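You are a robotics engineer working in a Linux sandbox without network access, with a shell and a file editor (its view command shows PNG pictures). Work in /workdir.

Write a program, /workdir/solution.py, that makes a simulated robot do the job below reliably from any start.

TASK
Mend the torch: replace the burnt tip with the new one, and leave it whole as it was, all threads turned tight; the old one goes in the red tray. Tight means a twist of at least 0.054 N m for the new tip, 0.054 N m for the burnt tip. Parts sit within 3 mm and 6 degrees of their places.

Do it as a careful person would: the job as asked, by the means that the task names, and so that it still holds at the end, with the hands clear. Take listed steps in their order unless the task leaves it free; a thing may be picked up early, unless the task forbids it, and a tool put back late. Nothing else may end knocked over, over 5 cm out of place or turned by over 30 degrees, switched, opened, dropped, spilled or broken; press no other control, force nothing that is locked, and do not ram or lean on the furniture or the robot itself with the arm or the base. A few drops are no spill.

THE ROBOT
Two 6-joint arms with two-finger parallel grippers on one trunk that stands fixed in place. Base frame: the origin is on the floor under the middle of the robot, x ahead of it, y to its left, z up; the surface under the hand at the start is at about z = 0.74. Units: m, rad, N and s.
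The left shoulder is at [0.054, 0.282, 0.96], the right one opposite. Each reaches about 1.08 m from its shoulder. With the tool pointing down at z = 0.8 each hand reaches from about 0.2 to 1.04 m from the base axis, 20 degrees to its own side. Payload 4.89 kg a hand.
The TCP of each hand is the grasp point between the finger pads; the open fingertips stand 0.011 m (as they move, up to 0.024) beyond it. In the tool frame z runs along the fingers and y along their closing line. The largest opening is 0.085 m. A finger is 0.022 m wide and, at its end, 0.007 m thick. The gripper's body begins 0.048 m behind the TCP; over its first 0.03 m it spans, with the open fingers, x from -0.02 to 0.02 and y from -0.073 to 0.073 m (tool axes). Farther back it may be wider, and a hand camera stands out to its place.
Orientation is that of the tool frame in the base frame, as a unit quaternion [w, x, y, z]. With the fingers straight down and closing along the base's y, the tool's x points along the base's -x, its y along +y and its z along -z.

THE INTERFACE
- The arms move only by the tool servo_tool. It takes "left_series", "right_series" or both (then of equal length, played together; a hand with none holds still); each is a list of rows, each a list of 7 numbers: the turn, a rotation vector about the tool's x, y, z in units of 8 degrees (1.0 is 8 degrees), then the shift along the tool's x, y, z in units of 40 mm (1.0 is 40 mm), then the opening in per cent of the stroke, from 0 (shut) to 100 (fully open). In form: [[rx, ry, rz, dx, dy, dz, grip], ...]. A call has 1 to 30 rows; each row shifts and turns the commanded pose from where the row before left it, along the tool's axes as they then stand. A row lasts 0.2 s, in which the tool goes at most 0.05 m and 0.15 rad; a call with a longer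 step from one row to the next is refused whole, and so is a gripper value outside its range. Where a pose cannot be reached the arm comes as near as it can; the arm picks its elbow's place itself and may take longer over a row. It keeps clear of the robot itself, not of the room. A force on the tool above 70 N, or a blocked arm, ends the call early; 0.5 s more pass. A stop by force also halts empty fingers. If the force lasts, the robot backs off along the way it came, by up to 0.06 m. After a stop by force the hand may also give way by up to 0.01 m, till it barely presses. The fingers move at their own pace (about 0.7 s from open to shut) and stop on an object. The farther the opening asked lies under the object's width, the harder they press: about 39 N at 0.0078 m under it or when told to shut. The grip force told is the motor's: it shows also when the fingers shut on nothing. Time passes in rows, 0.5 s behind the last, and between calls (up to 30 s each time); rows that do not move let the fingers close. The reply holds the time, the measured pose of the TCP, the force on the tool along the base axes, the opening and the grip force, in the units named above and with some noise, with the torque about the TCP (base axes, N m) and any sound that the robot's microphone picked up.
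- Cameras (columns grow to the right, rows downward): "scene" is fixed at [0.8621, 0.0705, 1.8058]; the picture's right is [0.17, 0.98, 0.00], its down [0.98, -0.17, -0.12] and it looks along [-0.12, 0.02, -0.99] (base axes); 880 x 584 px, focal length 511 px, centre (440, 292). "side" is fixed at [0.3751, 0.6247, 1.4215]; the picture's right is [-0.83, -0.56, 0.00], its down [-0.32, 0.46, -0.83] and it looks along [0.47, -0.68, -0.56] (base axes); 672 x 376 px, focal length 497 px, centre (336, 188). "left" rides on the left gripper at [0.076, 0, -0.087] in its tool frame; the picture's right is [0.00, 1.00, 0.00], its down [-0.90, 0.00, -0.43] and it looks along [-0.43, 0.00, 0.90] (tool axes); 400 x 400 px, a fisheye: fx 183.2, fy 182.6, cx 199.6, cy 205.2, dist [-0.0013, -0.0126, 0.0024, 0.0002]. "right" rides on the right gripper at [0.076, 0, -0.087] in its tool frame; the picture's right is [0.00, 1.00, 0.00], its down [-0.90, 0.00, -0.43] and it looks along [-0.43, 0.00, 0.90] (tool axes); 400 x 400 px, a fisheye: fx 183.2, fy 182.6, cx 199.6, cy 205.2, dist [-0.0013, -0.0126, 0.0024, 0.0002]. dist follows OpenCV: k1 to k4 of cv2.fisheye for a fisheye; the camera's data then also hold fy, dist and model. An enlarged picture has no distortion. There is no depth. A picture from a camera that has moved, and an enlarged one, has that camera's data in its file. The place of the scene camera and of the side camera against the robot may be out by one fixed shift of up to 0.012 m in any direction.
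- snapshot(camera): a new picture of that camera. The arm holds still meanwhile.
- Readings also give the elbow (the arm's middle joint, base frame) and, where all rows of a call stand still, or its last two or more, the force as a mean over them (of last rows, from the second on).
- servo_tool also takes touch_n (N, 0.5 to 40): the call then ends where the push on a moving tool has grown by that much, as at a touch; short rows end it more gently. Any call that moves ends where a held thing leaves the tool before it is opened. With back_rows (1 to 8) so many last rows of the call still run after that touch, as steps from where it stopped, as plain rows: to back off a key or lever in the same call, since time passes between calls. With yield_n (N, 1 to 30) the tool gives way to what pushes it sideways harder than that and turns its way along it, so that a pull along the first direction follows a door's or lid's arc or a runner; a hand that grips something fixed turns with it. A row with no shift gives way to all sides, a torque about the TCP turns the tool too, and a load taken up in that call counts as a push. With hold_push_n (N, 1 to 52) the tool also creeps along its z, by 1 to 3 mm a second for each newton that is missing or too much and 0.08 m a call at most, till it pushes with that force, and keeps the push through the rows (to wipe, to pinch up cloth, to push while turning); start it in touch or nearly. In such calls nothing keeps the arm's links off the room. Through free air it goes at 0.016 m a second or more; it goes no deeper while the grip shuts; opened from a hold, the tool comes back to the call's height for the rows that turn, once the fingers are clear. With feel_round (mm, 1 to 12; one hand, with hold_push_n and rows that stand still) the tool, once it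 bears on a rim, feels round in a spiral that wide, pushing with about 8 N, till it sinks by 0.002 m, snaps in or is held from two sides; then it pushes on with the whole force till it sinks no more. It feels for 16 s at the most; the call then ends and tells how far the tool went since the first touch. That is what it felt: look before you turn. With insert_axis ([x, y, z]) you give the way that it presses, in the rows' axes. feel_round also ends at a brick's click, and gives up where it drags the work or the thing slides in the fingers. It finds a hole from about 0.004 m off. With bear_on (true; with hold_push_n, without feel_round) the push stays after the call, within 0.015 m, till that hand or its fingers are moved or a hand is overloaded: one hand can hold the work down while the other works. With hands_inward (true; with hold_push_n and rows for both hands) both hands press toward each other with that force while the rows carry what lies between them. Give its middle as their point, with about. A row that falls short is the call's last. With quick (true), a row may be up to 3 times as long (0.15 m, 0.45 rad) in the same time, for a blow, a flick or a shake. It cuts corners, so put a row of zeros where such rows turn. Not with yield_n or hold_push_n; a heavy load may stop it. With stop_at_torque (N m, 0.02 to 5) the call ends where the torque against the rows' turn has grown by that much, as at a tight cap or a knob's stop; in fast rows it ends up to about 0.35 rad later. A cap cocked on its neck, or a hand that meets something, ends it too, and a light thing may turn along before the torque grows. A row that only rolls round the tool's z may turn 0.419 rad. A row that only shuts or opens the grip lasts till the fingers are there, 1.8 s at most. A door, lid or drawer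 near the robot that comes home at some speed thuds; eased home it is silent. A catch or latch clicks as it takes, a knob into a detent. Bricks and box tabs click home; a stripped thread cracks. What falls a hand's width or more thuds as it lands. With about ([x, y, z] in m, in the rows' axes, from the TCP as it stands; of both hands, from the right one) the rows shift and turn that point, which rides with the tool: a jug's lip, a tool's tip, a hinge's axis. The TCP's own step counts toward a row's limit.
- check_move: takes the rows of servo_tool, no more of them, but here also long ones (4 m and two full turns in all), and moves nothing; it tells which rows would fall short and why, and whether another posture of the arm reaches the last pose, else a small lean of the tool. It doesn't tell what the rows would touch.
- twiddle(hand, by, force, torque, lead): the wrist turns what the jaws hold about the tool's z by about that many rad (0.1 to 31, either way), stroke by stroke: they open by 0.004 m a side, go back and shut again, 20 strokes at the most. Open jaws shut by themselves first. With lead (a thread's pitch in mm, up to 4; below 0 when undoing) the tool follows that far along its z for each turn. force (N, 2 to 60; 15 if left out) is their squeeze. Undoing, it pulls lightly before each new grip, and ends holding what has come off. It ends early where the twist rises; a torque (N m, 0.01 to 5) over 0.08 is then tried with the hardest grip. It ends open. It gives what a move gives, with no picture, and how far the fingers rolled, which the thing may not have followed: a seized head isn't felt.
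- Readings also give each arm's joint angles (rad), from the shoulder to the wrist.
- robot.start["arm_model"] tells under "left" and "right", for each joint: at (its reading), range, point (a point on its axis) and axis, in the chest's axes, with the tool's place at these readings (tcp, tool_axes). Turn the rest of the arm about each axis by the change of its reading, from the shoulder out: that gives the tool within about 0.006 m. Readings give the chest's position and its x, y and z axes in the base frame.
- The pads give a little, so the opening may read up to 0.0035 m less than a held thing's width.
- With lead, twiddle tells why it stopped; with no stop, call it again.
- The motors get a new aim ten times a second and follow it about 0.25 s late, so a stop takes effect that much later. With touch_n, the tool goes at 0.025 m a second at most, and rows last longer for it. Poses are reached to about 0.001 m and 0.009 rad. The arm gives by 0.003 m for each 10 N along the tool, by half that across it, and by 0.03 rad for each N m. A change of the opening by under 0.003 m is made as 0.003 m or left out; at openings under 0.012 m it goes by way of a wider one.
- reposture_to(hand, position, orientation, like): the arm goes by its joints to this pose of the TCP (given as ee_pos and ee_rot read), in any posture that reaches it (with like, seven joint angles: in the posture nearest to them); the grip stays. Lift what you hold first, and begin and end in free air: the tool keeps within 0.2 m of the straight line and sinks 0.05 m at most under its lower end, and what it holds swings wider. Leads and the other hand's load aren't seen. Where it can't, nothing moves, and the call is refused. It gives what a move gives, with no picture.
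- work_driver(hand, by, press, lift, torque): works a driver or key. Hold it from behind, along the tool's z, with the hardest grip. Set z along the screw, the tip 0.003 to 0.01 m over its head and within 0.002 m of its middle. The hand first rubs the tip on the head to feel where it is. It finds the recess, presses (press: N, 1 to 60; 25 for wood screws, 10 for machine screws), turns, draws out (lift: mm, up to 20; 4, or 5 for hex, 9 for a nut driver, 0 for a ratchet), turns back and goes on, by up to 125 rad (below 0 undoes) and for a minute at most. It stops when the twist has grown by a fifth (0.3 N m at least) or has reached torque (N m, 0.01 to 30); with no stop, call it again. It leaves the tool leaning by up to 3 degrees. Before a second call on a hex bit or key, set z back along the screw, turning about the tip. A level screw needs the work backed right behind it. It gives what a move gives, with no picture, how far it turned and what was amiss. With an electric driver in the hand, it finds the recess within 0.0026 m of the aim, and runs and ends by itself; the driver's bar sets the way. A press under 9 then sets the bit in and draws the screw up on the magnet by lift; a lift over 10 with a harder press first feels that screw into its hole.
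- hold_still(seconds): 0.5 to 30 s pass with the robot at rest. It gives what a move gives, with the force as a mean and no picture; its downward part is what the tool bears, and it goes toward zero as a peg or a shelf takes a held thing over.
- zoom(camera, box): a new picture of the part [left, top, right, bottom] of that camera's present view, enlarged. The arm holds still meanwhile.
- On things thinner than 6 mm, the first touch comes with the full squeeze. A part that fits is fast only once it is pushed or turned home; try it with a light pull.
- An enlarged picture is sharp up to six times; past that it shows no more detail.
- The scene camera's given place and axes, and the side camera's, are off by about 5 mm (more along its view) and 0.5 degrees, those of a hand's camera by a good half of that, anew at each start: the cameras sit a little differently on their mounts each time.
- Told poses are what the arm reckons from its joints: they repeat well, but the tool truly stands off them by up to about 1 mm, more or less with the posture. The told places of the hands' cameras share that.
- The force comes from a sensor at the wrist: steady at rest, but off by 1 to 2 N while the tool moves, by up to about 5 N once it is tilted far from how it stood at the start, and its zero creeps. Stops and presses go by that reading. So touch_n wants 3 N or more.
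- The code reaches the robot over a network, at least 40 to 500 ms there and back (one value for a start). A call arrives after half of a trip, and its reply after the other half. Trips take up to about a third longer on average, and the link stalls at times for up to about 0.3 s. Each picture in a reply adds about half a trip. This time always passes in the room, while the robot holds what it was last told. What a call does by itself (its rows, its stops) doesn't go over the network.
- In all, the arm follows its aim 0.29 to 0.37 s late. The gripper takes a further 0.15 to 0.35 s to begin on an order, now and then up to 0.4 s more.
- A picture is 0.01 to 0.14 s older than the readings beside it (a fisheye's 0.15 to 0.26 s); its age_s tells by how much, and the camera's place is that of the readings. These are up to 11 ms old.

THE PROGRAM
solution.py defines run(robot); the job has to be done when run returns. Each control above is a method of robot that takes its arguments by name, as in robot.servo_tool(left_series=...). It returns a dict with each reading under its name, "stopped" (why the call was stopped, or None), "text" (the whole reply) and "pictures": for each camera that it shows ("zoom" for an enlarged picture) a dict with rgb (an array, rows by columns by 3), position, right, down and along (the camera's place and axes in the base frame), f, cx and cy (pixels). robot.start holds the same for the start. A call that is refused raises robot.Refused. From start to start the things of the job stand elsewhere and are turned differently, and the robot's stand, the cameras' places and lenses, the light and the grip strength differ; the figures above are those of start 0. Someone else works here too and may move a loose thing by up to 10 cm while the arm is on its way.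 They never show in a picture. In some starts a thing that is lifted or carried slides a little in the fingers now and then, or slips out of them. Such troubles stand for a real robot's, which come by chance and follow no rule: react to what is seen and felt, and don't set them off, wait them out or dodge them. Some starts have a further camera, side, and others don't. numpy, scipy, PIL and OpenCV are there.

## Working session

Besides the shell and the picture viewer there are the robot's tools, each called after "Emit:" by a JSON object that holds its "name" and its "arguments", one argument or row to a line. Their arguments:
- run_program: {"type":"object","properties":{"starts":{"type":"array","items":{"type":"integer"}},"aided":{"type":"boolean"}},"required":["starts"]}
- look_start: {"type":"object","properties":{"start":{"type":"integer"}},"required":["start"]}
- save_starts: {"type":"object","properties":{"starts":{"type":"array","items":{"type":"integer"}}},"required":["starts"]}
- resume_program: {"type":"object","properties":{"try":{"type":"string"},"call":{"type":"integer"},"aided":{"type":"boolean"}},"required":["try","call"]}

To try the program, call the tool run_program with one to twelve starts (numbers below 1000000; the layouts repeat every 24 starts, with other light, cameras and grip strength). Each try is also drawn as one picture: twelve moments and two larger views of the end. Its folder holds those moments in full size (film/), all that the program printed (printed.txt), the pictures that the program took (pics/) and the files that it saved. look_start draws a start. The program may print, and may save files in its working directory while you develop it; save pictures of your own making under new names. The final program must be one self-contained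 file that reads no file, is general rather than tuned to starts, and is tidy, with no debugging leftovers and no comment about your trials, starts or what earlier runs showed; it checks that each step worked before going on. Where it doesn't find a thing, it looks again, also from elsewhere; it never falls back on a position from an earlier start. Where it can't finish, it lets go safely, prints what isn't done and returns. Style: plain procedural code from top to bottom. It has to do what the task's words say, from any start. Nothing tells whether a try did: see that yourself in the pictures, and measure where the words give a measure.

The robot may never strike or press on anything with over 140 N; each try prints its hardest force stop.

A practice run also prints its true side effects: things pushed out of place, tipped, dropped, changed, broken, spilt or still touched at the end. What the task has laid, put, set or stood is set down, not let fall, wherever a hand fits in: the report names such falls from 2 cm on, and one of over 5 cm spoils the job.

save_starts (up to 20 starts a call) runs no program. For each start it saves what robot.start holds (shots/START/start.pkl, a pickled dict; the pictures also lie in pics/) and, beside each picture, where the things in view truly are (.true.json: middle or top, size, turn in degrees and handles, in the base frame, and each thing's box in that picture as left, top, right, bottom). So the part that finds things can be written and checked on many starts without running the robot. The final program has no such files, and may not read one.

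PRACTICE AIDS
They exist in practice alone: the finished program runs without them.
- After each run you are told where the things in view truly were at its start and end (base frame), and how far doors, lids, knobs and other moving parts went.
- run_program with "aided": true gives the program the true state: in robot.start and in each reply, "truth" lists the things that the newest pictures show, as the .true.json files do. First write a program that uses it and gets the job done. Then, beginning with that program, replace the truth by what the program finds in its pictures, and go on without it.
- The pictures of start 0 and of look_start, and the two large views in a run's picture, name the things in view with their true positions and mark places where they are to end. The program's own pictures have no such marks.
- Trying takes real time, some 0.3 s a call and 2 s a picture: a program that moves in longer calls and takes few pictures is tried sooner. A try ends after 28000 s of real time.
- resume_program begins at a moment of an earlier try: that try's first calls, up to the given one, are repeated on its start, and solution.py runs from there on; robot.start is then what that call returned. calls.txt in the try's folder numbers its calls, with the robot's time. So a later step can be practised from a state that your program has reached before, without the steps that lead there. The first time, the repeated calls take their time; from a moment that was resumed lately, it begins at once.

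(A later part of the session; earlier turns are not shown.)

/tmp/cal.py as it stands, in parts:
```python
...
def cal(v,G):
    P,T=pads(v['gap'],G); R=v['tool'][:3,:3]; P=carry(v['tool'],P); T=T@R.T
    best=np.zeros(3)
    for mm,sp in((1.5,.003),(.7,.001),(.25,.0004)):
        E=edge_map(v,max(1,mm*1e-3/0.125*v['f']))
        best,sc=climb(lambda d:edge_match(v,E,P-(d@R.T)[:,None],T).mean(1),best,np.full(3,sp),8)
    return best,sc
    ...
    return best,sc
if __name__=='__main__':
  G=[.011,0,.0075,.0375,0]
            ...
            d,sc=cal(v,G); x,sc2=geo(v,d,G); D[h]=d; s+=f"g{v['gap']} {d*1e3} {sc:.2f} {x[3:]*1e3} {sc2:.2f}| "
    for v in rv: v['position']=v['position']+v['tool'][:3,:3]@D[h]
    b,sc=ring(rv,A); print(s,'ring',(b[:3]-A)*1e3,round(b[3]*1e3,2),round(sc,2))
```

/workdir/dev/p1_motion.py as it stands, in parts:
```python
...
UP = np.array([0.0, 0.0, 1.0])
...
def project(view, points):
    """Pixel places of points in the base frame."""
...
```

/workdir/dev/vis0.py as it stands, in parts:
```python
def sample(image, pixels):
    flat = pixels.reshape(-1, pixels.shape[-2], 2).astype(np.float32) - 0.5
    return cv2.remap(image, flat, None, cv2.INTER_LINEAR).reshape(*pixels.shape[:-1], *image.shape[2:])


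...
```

```bash
cd /workdir/dev && cat > /tmp/dims.py <<'EOF'
exec(open('/tmp/cal.py').read().split("if __name__")[0])
V=pickle.load(open('/workdir/runs/009_start13/views.pkl','rb')); G=[.011,0,.00705,.0375,.0002]
d=cal([v for v in V if v['tag']=='fingers' and v['hand']=='left'][1],G)[0]
for v in V:
    if v['hand']=='left': v['position']=v['position']+v['tool'][:3,:3]@d
T=[v for v in V if v['tag'] in('torch','stand')]; A=np.array([.735,.02,.74])
def plane(v,o,e1,e2,r1,r2,k=0.0004):
    a,b=np.meshgrid(np.arange(*r1,k),np.arange(*r2,k)); P=A+o+a[...,None]*e1+b[...,None]*e2
    w=sample(v['rgb'],project(v,P)).copy()
    for t in np.arange(np.ceil(r1[0]/.02)*.02,r1[1],.02):
        x=int(round((t-r1[0])/k)); w[:,x:x+1]=(w[:,x:x+1]*.5+[127,127,0]); cv2.putText(w,'%d'%round(t*1e3),(x+1,10),0,.35,(255,255,0))
    for t in np.arange(np.ceil(r2[0]/.02)*.02,r2[1],.02):
        y=int(round((t-r2[0])/k)); w[y:y+1]=(w[y:y+1]*.5+[127,127,0]); cv2.putText(w,'%d'%round(t*1e3),(0,y+10),0,.35,(255,255,0))
    return w
X,Y=np.eye(3)[:2]
a=plane(T[0],UP*.008,Y,X,(-.27,.03),(-.05,.05)); b=plane(T[0],UP*.062,Y,X,(-.27,.03),(-.05,.05))
c=plane(T[1],0*UP,Y,-UP,(-.27,.03),(-.11,-.01)); e=plane(T[1],-X*.029,Y,-UP,(-.27,.03),(-.09,.01))
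f=plane(T[2],UP*.016,Y,X,(.0,.3),(-.07,.03)); g=plane(T[3],UP*.016,Y,X,(.0,.3),(-.07,.03))
cv2.imwrite('/tmp/a.png',np.vstack([np.hstack([p[:250,:750],q[:250,:750]]) for p,q in((a,b),(c,e),(f,g))])[:,:,::-1])
EOF
python3 /tmp/dims.py
```

```text
(no output)
```

View /tmp/a.png

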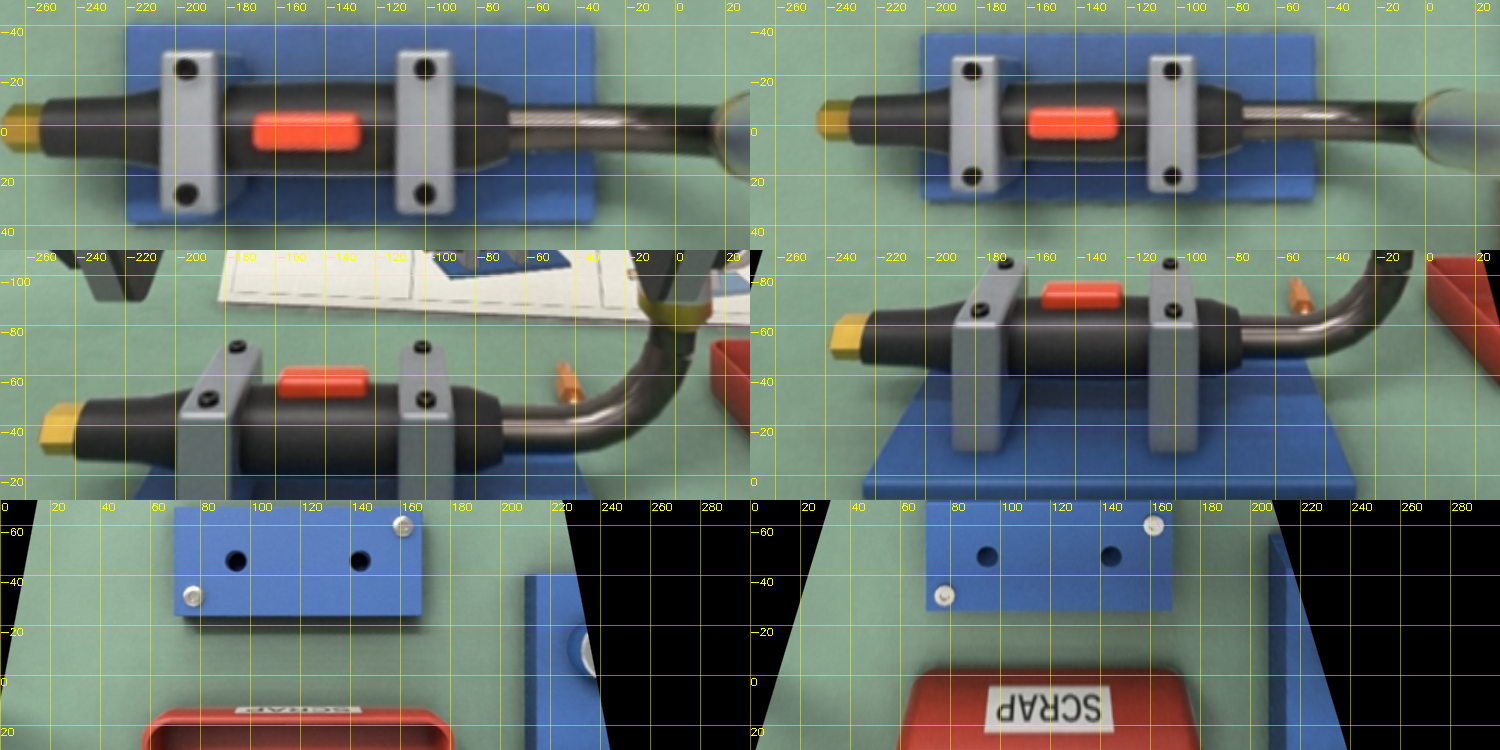

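```bash
cd /workdir; ls; ls dev runs; cat dev/p1_motion.py
```

```text
dev
mont.py
pics
runs
shots
solution.py
start0
dev:
e1.py
e2.py
e3.py
e4.py
explib.py
p1_motion.py
vis0.py

runs:
003_start15
004_start14
005_start14
006_start14
007_start11
008_start16
008_start17
008_start2
008_start9
009_start12
009_start13
009_start16
009_start17
009_start19
009_start20
009_start21
009_start23
009_start26
009_start4
009_start5
009_start6
from types import SimpleNamespace

import cv2
import numpy as np
from scipy import ndimage
from scipy.spatial.transform import Rotation

UP = np.array([0.0, 0.0, 1.0])
DOWN = np.diag([-1.0, 1.0, -1.0])       # tool axes with the fingers straight down
SIDE = {"left": 1, "right": -1}
STROKE = 0.085

job = SimpleNamespace()                 # all that is known of the robot and the bench


class Trouble(Exception):
    """A step did not work out."""


# ---------------------------------------------------------------- poses

def turn(axis, angle):
    return Rotation.from_euler(axis, angle).as_matrix()


def frame(position, axes=np.eye(3)):
    pose = np.eye(4)
    pose[:3, :3], pose[:3, 3] = axes, position
    return pose


def shifted(pose, by):
    return frame(pose[:3, 3] + by, pose[:3, :3])


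def carry(pose, points):
    return points @ pose[:3, :3].T + pose[:3, 3]


def unit(vectors):
    return vectors / (np.linalg.norm(vectors, axis=-1, keepdims=True) + 1e-12)


def shoulder(hand):
    return np.array([0.06, 0.42 * SIDE[hand], 0.96])


def posture_of(hand, pose):
    """Arm heading, the wrist's reach and height, and the tool's pitch, lean and roll."""
    wrist = pose[:3, 3] - 0.242 * pose[:3, 2] - shoulder(hand)
    heading = np.arctan2(wrist[1], wrist[0]) + SIDE[hand] * np.arcsin(min(1, 0.134 / np.hypot(*wrist[:2])))
    back = turn("z", -heading)
    pitch, lean, roll = Rotation.from_matrix(back @ pose[:3, :3] @ DOWN).as_euler("YXZ")
    reach, _, height = back @ wrist - 0.1 * turn("y", pitch)[:, 0]
    return np.array([heading, reach, height, pitch, lean, roll])


def pose_of(hand, posture):
    heading, reach, height, pitch, lean, roll = posture
    axes = turn("z", heading) @ turn("YXZ", [pitch, lean, roll]) @ DOWN
    wrist = np.array([reach, -0.134 * SIDE[hand], height]) + 0.1 * turn("y", pitch)[:, 0]
    return frame(shoulder(hand) + turn("z", heading) @ wrist + 0.242 * axes[:, 2], axes)


def reachable(hand, pose):
    heading, reach, height, pitch, lean, roll = posture_of(hand, pose)
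    return (reach > 0.12 and np.hypot(reach, height) < 0.808 and abs(heading) < 1.2
            and abs(pitch) < 1.1 and abs(lean) < 1.0 and abs(roll) < 2.95)


def fingertip(gap):
    """How far the fingertips stand beyond the TCP at this opening."""
    return -0.0334 + np.sqrt(0.0573 ** 2 - (gap / 2 - 0.0064) ** 2)


# ---------------------------------------------------------------- moving

def call(control, **arguments):
    reply = getattr(job.robot, control)(**arguments)
    if "left_ee_pos" in reply:
        job.readings = reply
    return reply


def tool(hand):
    w, x, y, z = job.readings[hand + "_ee_rot"]
    return frame(job.readings[hand + "_ee_pos"], Rotation.from_quat([x, y, z, w]).as_matrix())


def gap(hand):
    return job.readings[hand + "_finger_gap"]


def force(hand):
    return np.array(call("hold_still", seconds=0.5)[hand + "_mean force"])


def row(hand, start, end):
    step = np.linalg.inv(start) @ end
    rotation = Rotation.from_matrix(step[:3, :3]).as_rotvec()
    return [*(rotation / np.radians(8)).tolist(), *(step[:3, 3] / 0.04).tolist(), 100 * job.opening[hand] / STROKE]


def play(hand, poses, **options):
    """Lead the tool through poses, the first of which is where it stands. Tells why it stopped, if it did."""
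    rows = [row(hand, a, b) for a, b in zip(poses, poses[1:])]
    for first in range(0, len(rows), 30):
        stopped = call("servo_tool", **{hand + "_series": rows[first:first + 30]}, **options)["stopped"]
        if stopped:
            return stopped
    return None


def line(start, end, step):
    shift = end[:3, 3] - start[:3, 3]
    rotation = Rotation.from_matrix(start[:3, :3].T @ end[:3, :3]).as_rotvec()
    count = int(max(np.linalg.norm(shift) / step, np.linalg.norm(rotation) / 0.12)) + 1
    return [frame(start[:3, 3] + t * shift, start[:3, :3] @ Rotation.from_rotvec(t * rotation).as_matrix())
            for t in np.linspace(0, 1, count + 1)]


def sweep(hand, start, end):
    """Poses from start to end along the arm's own joints, which keeps within their ranges."""
    a, b = posture_of(hand, start), posture_of(hand, end)
    change = np.abs(b - a)
    travel = 0.9 * change[0] + np.hypot(*change[1:3]) + 0.27 * np.hypot(*change[3:5])
    count = int(max(travel / 0.04, np.hypot(change[0] + change[5], np.hypot(*change[3:5])) / 0.13)) + 1
    return [pose_of(hand, a + t * (b - a)) for t in np.linspace(0, 1, count + 1)]


def move(hand, goal, step=0.02, **options):
    return play(hand, line(tool(hand), goal, step), **options)


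def nudge(hand, by, step=0.02, **options):
    return move(hand, shifted(tool(hand), by), step, **options)


def set_opening(hand, width):
    job.opening[hand] = float(width)
    play(hand, [np.eye(4)] * 4)


# ---------------------------------------------------------------- pictures

def project(view, points):
    """Pixel places of points in the base frame."""
    x, y, z = np.moveaxis((points - view["position"]) @ np.array([view["right"], view["down"], view["along"]]).T, -1, 0)
    if view.get("model") == "fisheye":
        radius = np.hypot(x, y) + 1e-9
        angle = np.arctan2(radius, z)
        scale = angle * np.polyval([*view["dist"][::-1], 1], angle ** 2) / radius
    else:
        scale = 1 / np.maximum(z, 1e-3)
    return np.stack([view["cx"] + view["f"] * scale * x, view["cy"] + view.get("fy", view["f"]) * scale * y], -1)
```

```bash
cd /workdir; cat dev/vis0.py; cat /tmp/cal.py; cat dev/e4.py; cat /tmp/dims.py; cat mont.py
```

```text
def sample(image, pixels):
    flat = pixels.reshape(-1, pixels.shape[-2], 2).astype(np.float32) - 0.5
    return cv2.remap(image, flat, None, cv2.INTER_LINEAR).reshape(*pixels.shape[:-1], *image.shape[2:])


def edge_map(view, blur):
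    """Strength and direction of the colour edges in a picture, at a blur given in pixels."""
    image = cv2.GaussianBlur(view["rgb"].astype(np.float32), (0, 0), blur)
    light = cv2.GaussianBlur(image.mean(2), (0, 0), 4 * blur + 4)[..., None] + 30
    dx, dy = (cv2.Sobel(image, -1, *order) * blur / 8 / light for order in ((1, 0), (0, 1)))
    return np.dstack([(dx * dx).sum(2), (dx * dy).sum(2), (dy * dy).sum(2)])


def edge_match(view, edges, points, tangents):
    """For each point of a model's outline, from 0 to 1: does an edge run there, and that way?"""
    pixels = project(view, points)
    tx, ty = np.moveaxis(unit(project(view, points + 1e-4 * tangents) - pixels), -1, 0)
    xx, xy, yy = np.moveaxis(sample(edges, pixels), -1, 0)
    across = xx * ty * ty - 2 * xy * tx * ty + yy * tx * tx
    strength = np.sqrt(np.maximum(2 * across - xx - yy, 0))
    return strength / (strength + 0.06)


def climb(score, best, spread, rounds=6):
    """Random search for the highest score, narrowing as it goes."""
    rng = np.random.default_rng(0)
    for _ in range(rounds):
        trials = best + spread * rng.standard_normal((160, len(best)))
        trials[0] = best
        elite = trials[np.argsort(-score(trials))[:14]]
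        best, spread = elite[0], 0.35 * spread + 0.75 * elite.std(0)
    return best, score(best[None])[0]


def strokes(*ends, count=8):
    """Points and tangents along straight edges, each given by its two ends."""
    a, b = np.array(ends, float).transpose(1, 0, 2)[:, :, None]
    points = a + np.linspace(0, 1, count)[:, None] * (b - a)
    return points.reshape(-1, 3), np.repeat(unit(b - a)[:, 0], count, 0)
import pickle,glob,sys
exec(open('/workdir/dev/p1_motion.py').read()); exec(open('/workdir/dev/vis0.py').read())
np.set_printoptions(precision=2,suppress=True,linewidth=200)
def pads(g,G):
    w,dz,th,L,dy=G; z=fingertip(g)+dz; y=g/2+dy; E=[]
    for s in(1,-1):
        E+=[((w,s*(y+.002),z),(w,s*(y+th-.001),z)),((-w,s*y,z-.004),(-w,s*y,z-.025)),((-w+.003,s*y,z),(w-.004,s*y,z)),((w,s*(y+th),z-.002),(w,s*(y+th),z-.012))]
    return strokes(*E,count=10)
def cal(v,G):
    P,T=pads(v['gap'],G); R=v['tool'][:3,:3]; P=carry(v['tool'],P); T=T@R.T
    best=np.zeros(3)
    for mm,sp in((1.5,.003),(.7,.001),(.25,.0004)):
        E=edge_map(v,max(1,mm*1e-3/0.125*v['f']))
        best,sc=climb(lambda d:edge_match(v,E,P-(d@R.T)[:,None],T).mean(1),best,np.full(3,sp),8)
    return best,sc
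def geo(v,d,G):
    R=v['tool'][:3,:3]; E=edge_map(v,1.5)
    def sc(X):
        out=[]
        for x in X:
            P,T=pads(v['gap'],[G[0],G[1],x[3],G[3],x[4]]); out.append(edge_match(v,E,(carry(v['tool'],P)-R@x[:3])[None],T@R.T).mean())
        return np.array(out)
    return climb(sc,np.array([*d,G[2],G[4]]),np.full(5,.0003),8)
def ring(views,A):
    t=np.linspace(0,2*np.pi,40,endpoint=False); C=np.c_[np.cos(t),np.sin(t),0*t]; T=np.c_[-np.sin(t),np.cos(t),0*t]
    best=np.array([*A,.009,.0117])
    for mm,sp in((.6,.001),(.2,.0003)):
        Es=[edge_map(v,max(1,mm*1e-3/0.15*v['f'])) for v in views]
        best,sc=climb(lambda X:sum(edge_match(v,E,X[:,None,:3]+X[:,3,None,None]*C,T).mean(1) for v,E in zip(views,Es))/2,best,np.array([sp,sp,sp,sp/3,1e-9]),10)
    return best,sc
if __name__=='__main__':
  G=[.011,0,.0075,.0375,0]
  for f in sorted(glob.glob('/workdir/runs/009*/views.pkl')):
    V=pickle.load(open(f,'rb')); D={}
    A=np.array([t for v in V for t in v['truth'] if t['name']=='torch shroud'][0]['centre']); A[2]=.904
    rv=[v for v in V if v['tag']=='ring']; h=rv[0]['hand']; s=f.split('/')[-2]+' '
    for v in V:
        if v['tag']=='fingers' and v['hand']==h:
            d,sc=cal(v,G); x,sc2=geo(v,d,G); D[h]=d; s+=f"g{v['gap']} {d*1e3} {sc:.2f} {x[3:]*1e3} {sc2:.2f}| "
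    for v in rv: v['position']=v['position']+v['tool'][:3,:3]@D[h]
    b,sc=ring(rv,A); print(s,'ring',(b[:3]-A)*1e3,round(b[3]*1e3,2),round(sc,2))
import pickle,time
def run(robot):
    job.robot,job.readings=robot,robot.start
    job.opening={h:STROKE for h in SIDE}
    out=[]
    def keep(r,h,key,tag):
        v=dict(r['pictures'][key]); v['tool']=tool(h); v['gap']=gap(h); v['hand']=h; v['tag']=tag; v['truth']=r.get('truth'); out.append(v); return v
    def zoom(h,P,half,tag):
        v=dict(last[h]); D=tool(h)@np.linalg.inv(v['tool'])
        u=project(v,carry(np.linalg.inv(D),P)); w=half/np.linalg.norm(P-carry(D,v['position']))*183
        keep(call('zoom',camera=h,box=[u[0]-w,u[1]-w,u[0]+w,u[1]+w]),h,'zoom',tag)
    last={}
    for h in SIDE:
        s=SIDE[h]
        for i,(x,y,yaw) in enumerate(((0.62,0.12,0),(0.78,0.10,130),(0.78,0.30,140),(0.42,0.2,140))):
            goal=frame([x,y*s,1.05],turn('z',np.radians(yaw*s))@DOWN)
            play(h,sweep(h,tool(h),goal)+[goal]*2)
            last[h]=keep(call('snapshot',camera=h),h,h,'survey')
        zoom(h,carry(tool(h),np.array([0,0,0.0])),0.055,'fingers')
        set_opening(h,0.04); call('hold_still',seconds=0.5)
        zoom(h,carry(tool(h),np.array([0,0,0.012])),0.032,'fingers')
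        job.opening[h]=STROKE
        play(h,sweep(h,tool(h),frame([0.33,0.32*s,1.12],DOWN)))
    A=np.array([t for t in robot.start['truth'] if t['name']=='torch shroud'][0]['centre']); A[2]=0.904
    h='left' if A[1]>0 else 'right'
    for yaw in (-60,60):
        goal=frame(A+[0,0,0.05],turn('z',np.radians(yaw))@DOWN)
        play(h,sweep(h,tool(h),goal)+[goal]*2); zoom(h,A,0.03,'ring')
    if abs(A[0]-0.735)<0.01:
        for P,R in ((A+[0.076,-0.12,0.1],DOWN),(A+[-0.15,-0.11,-0.0],turn('y',-0.6)@DOWN),(A+[0.046,0.12,0.05],DOWN),(A+[-0.12,0.12,-0.0],turn('y',-0.5)@DOWN)):
            goal=frame(P,R)
            for g in (shifted(tool(h),UP*0.03),goal): play(h,sweep(h,tool(h),g)+[g]*2)
            if P[1]<A[1]: zoom(h,A+[0,-0.12,-0.11],0.14,'torch')
            else: zoom(h,A+[-0.0,0.12,-0.15],0.1,'stand')
    pickle.dump(out,open('views.pkl','wb'))
exec(open('/tmp/cal.py').read().split("if __name__")[0])
V=pickle.load(open('/workdir/runs/009_start13/views.pkl','rb')); G=[.011,0,.00705,.0375,.0002]
d=cal([v for v in V if v['tag']=='fingers' and v['hand']=='left'][1],G)[0]
for v in V:
    if v['hand']=='left': v['position']=v['position']+v['tool'][:3,:3]@d
T=[v for v in V if v['tag'] in('torch','stand')]; A=np.array([.735,.02,.74])
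def plane(v,o,e1,e2,r1,r2,k=0.0004):
    a,b=np.meshgrid(np.arange(*r1,k),np.arange(*r2,k)); P=A+o+a[...,None]*e1+b[...,None]*e2
    w=sample(v['rgb'],project(v,P)).copy()
    for t in np.arange(np.ceil(r1[0]/.02)*.02,r1[1],.02):
        x=int(round((t-r1[0])/k)); w[:,x:x+1]=(w[:,x:x+1]*.5+[127,127,0]); cv2.putText(w,'%d'%round(t*1e3),(x+1,10),0,.35,(255,255,0))
    for t in np.arange(np.ceil(r2[0]/.02)*.02,r2[1],.02):
        y=int(round((t-r2[0])/k)); w[y:y+1]=(w[y:y+1]*.5+[127,127,0]); cv2.putText(w,'%d'%round(t*1e3),(0,y+10),0,.35,(255,255,0))
    return w
X,Y=np.eye(3)[:2]
a=plane(T[0],UP*.008,Y,X,(-.27,.03),(-.05,.05)); b=plane(T[0],UP*.062,Y,X,(-.27,.03),(-.05,.05))
c=plane(T[1],0*UP,Y,-UP,(-.27,.03),(-.11,-.01)); e=plane(T[1],-X*.029,Y,-UP,(-.27,.03),(-.09,.01))
f=plane(T[2],UP*.016,Y,X,(.0,.3),(-.07,.03)); g=plane(T[3],UP*.016,Y,X,(.0,.3),(-.07,.03))
cv2.imwrite('/tmp/a.png',np.vstack([np.hstack([p[:250,:750],q[:250,:750]]) for p,q in((a,b),(c,e),(f,g))])[:,:,::-1])
import sys,cv2,numpy as np
# mont.py out cols width files...
out,cols,w=sys.argv[1],int(sys.argv[2]),int(sys.argv[3])
ims=[]
for f in sys.argv[4:]:
    i=cv2.imread(f); i=cv2.resize(i,(w,int(i.shape[0]*w/i.shape[1])),interpolation=cv2.INTER_AREA if i.shape[1]>w else cv2.INTER_CUBIC)
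    cv2.putText(i,f.split('/')[-1][:30],(3,12),0,0.45,(0,255,255),1); ims.append(i)
h=max(i.shape[0] for i in ims)
ims=[np.pad(i,((0,h-i.shape[0]),(0,0),(0,0))) for i in ims]
while len(ims)%cols: ims.append(np.zeros_like(ims[0]))
cv2.imwrite(out,np.vstack([np.hstack(ims[i:i+cols]) for i in range(0,len(ims),cols)]))
```

```bash
cd /workdir; python3 mont.py /tmp/m.png 4 480 $(for s in 0 2 4 5 6 9 12 16 17 19 21 23; do echo shots/$s/pics/000_scene.png; done) 2>&1 || ls shots/0/pics; cat shots/0/pics/000_scene.true.json | head -c 3000
```

```text
{"time_s": 0.0, "things": [{"name": "gas diffuser", "centre": [0.785, 0.02, 0.87], "size": [0.02, 0.02, 0.034], "yaw": -90.0, "tilt": 0, "foot_top_z": [0.853, 0.887], "box": [405, 311, 415, 321]}, {"name": "new tip", "centre": [0.817, 0.053, 0.746], "size": [0.012, 0.014, 0.044], "yaw": -54.0, "tilt": 90, "foot_top_z": [0.74, 0.752], "box": [425, 325, 442, 342]}, {"name": "torch shroud", "centre": [0.785, 0.02, 0.87], "size": [0.027, 0.027, 0.069], "yaw": -90.0, "tilt": 0, "foot_top_z": [0.835, 0.904], "box": [403, 309, 420, 326]}, {"name": "red tray", "top": [0.809, 0.172, 0.744], "size": [0.114, 0.084], "yaw": 93.0}]}
```

View /workdir/start0/pics/000_scene.png

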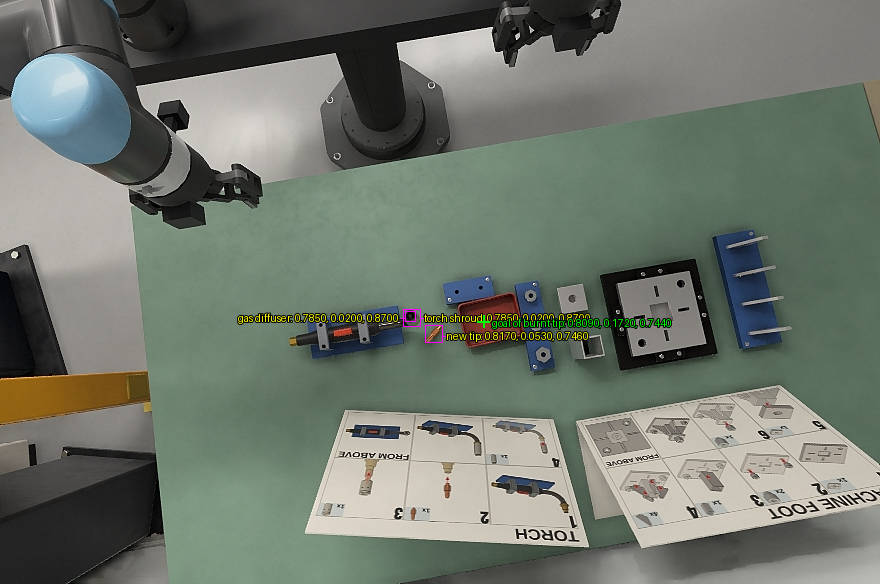

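View /workdir/start0/pics/000_side.png

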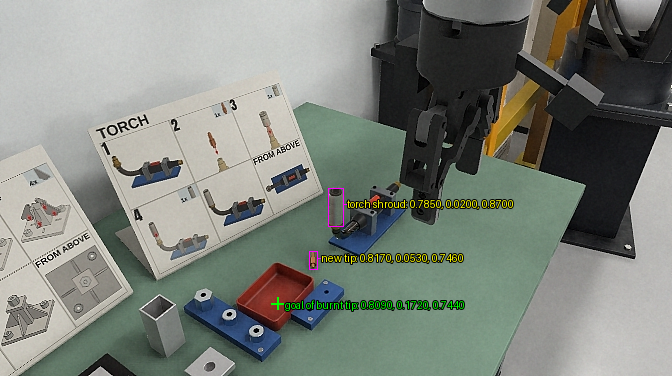

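View /tmp/m.png

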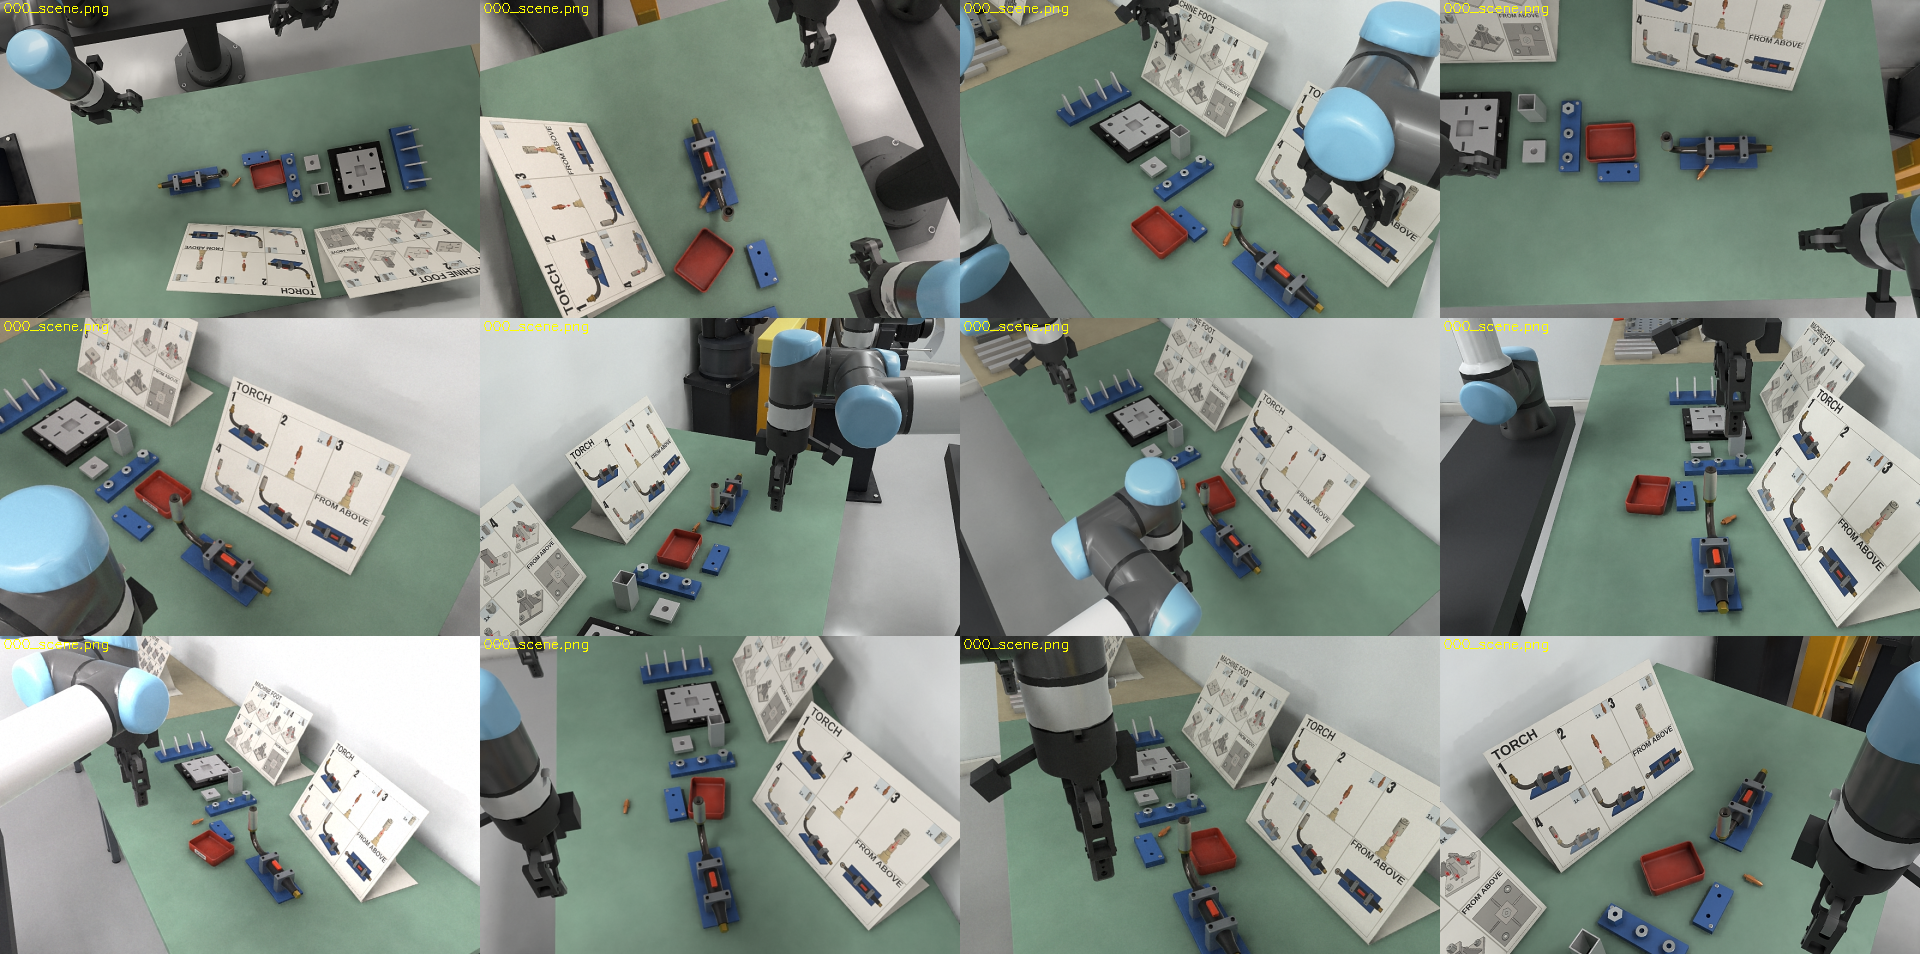

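```bash
cd /workdir; python3 - <<'E'
import json,pickle,numpy as np,glob
for s in range(24):
    T={}
    for f in glob.glob(f'shots/{s}/pics/*.true.json'):
        for t in json.load(open(f))['things']: T[t['name']]=t
    st=pickle.load(open(f'shots/{s}/start.pkl','rb'))
    sh=T.get('torch shroud',{}).get('centre'); nt=T.get('new tip',{}); tr=T.get('red tray',{})
    print(s,'head',sh,'tip',nt.get('centre'),nt.get('yaw'),nt.get('tilt'),'tray',tr.get('top'),tr.get('yaw'),list(st['pictures']), np.round(st['pictures']['scene']['position'],2), np.round(st['left_ee_pos'],2), np.round(st['right_ee_pos'],2))
E
```

```text
0 head [0.785, 0.02, 0.87] tip [0.817, 0.053, 0.746] -54.0 90 tray [0.809, 0.172, 0.744] 93.0 ['scene', 'right', 'left', 'side'] [0.86 0.07 1.81] [0.49 0.27 1.17] [ 0.61 -0.2   1.12]
1 head [0.785, -0.03, 0.87] tip [0.678, 0.101, 0.746] 5.0 90 tray [0.854, 0.026, 0.744] -99.0 ['scene', 'right', 'left', 'side'] [0.57 0.47 1.61] [0.59 0.2  1.1 ] [ 0.53 -0.18  1.14]
2 head [0.685, -0.03, 0.87] tip [0.721, -0.09, 0.754] -162.0 90 tray None -144.0 ['scene', 'right', 'left', 'side'] [0.74 0.06 1.78] [0.53 0.17 1.1 ] [ 0.51 -0.23  1.17]
3 head [0.835, 0.02, 0.87] tip [0.674, 0.058, 0.746] -110.0 90 tray [0.887, 0.109, 0.744] -5.0 ['scene', 'right', 'left', 'side'] [0.56 0.02 1.83] [0.63 0.32 1.09] [ 0.5  -0.25  1.11]
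4 head [0.585, 0.07, 0.87] tip [0.583, 0.091, 0.746] 22.0 90 tray [0.47, 0.214, 0.744] 91.0 ['scene', 'right', 'left', 'side'] [ 0.13 -0.31  1.64] [0.67 0.43 1.1 ] [ 0.54 -0.15  1.14]
5 head [0.785, 0.02, 0.87] tip [0.736, -0.065, 0.75] 140.0 75 tray None 92.0 ['scene', 'right', 'left', 'side'] [0.55 0.01 1.78] [0.68 0.35 1.09] [ 0.56 -0.24  1.14]
6 head [0.835, 0.07, 0.87] tip [0.875, -0.02, 0.754] -10.0 90 tray [0.895, 0.19, 0.744] -90.0 ['scene', 'right', 'left', 'side'] [ 0.49 -0.37  1.64] [0.54 0.28 1.09] [ 0.53 -0.17  1.1 ]
7 head [0.785, 0.02, 0.87] tip [0.599, 0.053, 0.746] 9.0 90 tray [0.87, 0.071, 0.744] 160.0 ['scene', 'right', 'left', 'side'] [0.44 1.01 1.64] [0.59 0.3  1.14] [ 0.56 -0.29  1.17]
8 head [0.835, 0.07, 0.87] tip [0.692, 0.081, 0.746] 79.0 90 tray [0.908, 0.14, 0.744] 146.0 ['scene', 'right', 'left', 'side'] [0.61 0.1  1.81] [0.54 0.31 1.1 ] [ 0.53 -0.19  1.12]
9 head [0.835, 0.12, 0.87] tip [0.89, 0.131, 0.746] -95.0 90 tray [0.895, 0.24, 0.744] -90.0 ['scene', 'right', 'left', 'side'] [0.5  1.05 1.59] [0.61 0.37 1.1 ] [ 0.54 -0.16  1.09]
10 head [0.835, -0.03, 0.87] tip [0.703, 0.044, 0.746] -1.0 90 tray [0.895, 0.09, 0.744] -90.0 ['scene', 'right', 'left', 'side'] [ 1.13 -0.44  1.64] [0.53 0.18 1.09] [ 0.61 -0.26  1.11]
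11 head [0.835, -0.03, 0.87] tip [0.759, -0.07, 0.746] 94.0 90 tray [0.895, 0.09, 0.744] -90.0 ['scene', 'right', 'left', 'side'] [ 0.63 -0.65  1.54] [0.51 0.23 1.19] [ 0.52 -0.2   1.09]
12 head [0.785, 0.02, 0.87] tip [0.808, 0.171, 0.746] -116.0 90 tray [0.86, 0.066, 0.744] -101.0 ['scene', 'right', 'left', 'side'] [ 0.33 -0.6   1.86] [0.55 0.29 1.17] [ 0.51 -0.24  1.09]
13 head [0.735, 0.02, 0.87] tip [0.834, 0.003, 0.746] 5.0 90 tray None -90.0 ['scene', 'right', 'left', 'side'] [ 0.57 -0.6   1.46] [0.61 0.3  1.11] [ 0.51 -0.24  1.13]
14 head [0.785, 0.02, 0.87] tip [0.698, 0.041, 0.746] -50.0 90 tray None -90.0 ['scene', 'right', 'left', 'side'] [0.73 0.57 1.62] [0.62 0.32 1.08] [ 0.52 -0.2   1.18]
15 head [0.835, 0.07, 0.87] tip [0.722, 0.024, 0.746] -148.0 90 tray [0.895, 0.19, 0.744] -90.0 ['scene', 'right', 'left', 'side'] [0.5  0.66 1.45] [0.5  0.26 1.17] [ 0.54 -0.14  1.13]
16 head [0.535, 0.02, 0.87] tip [0.584, 0.048, 0.746] 34.0 90 tray None -100.0 ['scene', 'right', 'left', 'side'] [ 0.44 -0.7   1.4 ] [0.51 0.24 1.16] [ 0.53 -0.18  1.13]
17 head [0.835, 0.12, 0.87] tip [0.744, 0.328, 0.746] 9.0 90 tray [0.725, 0.176, 0.744] -73.0 ['scene', 'right', 'left', 'side'] [ 0.32 -0.77  1.65] [0.47 0.31 1.19] [ 0.47 -0.06  1.19]
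18 head [0.785, 0.07, 0.87] tip [0.674, 0.093, 0.746] 178.0 90 tray [0.814, 0.147, 0.744] 82.0 ['scene', 'right', 'left', 'side'] [0.55 0.87 1.75] [0.58 0.31 1.14] [ 0.53 -0.17  1.13]
19 head [0.785, 0.12, 0.87] tip [0.615, 0.263, 0.746] -105.0 90 tray [0.824, 0.235, 0.744] -105.0 ['scene', 'right', 'left', 'side'] [ 0.7  -0.46  1.66] [0.52 0.36 1.14] [ 0.55 -0.11  1.12]
20 head [0.785, -0.08, 0.87] tip [0.643, -0.118, 0.746] -46.0 90 tray [0.852, 0.014, 0.744] 75.0 ['scene', 'right', 'left', 'side'] [ 0.6  -0.7   1.56] [0.53 0.18 1.12] [ 0.56 -0.38  1.16]
21 head [0.785, -0.08, 0.87] tip [0.795, 0.093, 0.746] 35.0 90 tray [0.863, -0.024, 0.744] 87.0 ['scene', 'right', 'left', 'side'] [ 0.55 -0.73  1.42] [0.53 0.18 1.13] [ 0.59 -0.33  1.1 ]
22 head [0.835, 0.02, 0.87] tip [0.66, 0.002, 0.746] -48.0 90 tray [0.87, 0.092, 0.744] -93.0 ['scene', 'right', 'left', 'side'] [ 0.67 -0.51  1.63] [0.53 0.29 1.17] [ 0.59 -0.26  1.16]
23 head [0.735, -0.03, 0.87] tip [0.644, -0.007, 0.746] 176.0 90 tray [0.806, 0.056, 0.744] 50.0 ['scene', 'right', 'left', 'side'] [0.57 0.46 1.6 ] [0.52 0.2  1.13] [ 0.51 -0.23  1.1 ]
```

```bash
cd /workdir; cat > /tmp/sv.py <<'E'
import pickle,sys,cv2,numpy as np
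rows=[]
for s in sys.argv[1:]:
    V=pickle.load(open(f'/workdir/runs/009_start{s}/views.pkl','rb'))
    S=[v['rgb'] for v in V if v['tag']=='survey']
    rows+= [np.hstack(S[:4]),np.hstack(S[4:])]
cv2.imwrite('/tmp/a.png',np.vstack(rows)[:,:,::-1])
E
python3 /tmp/sv.py 6 17
```

```text
(no output)
```

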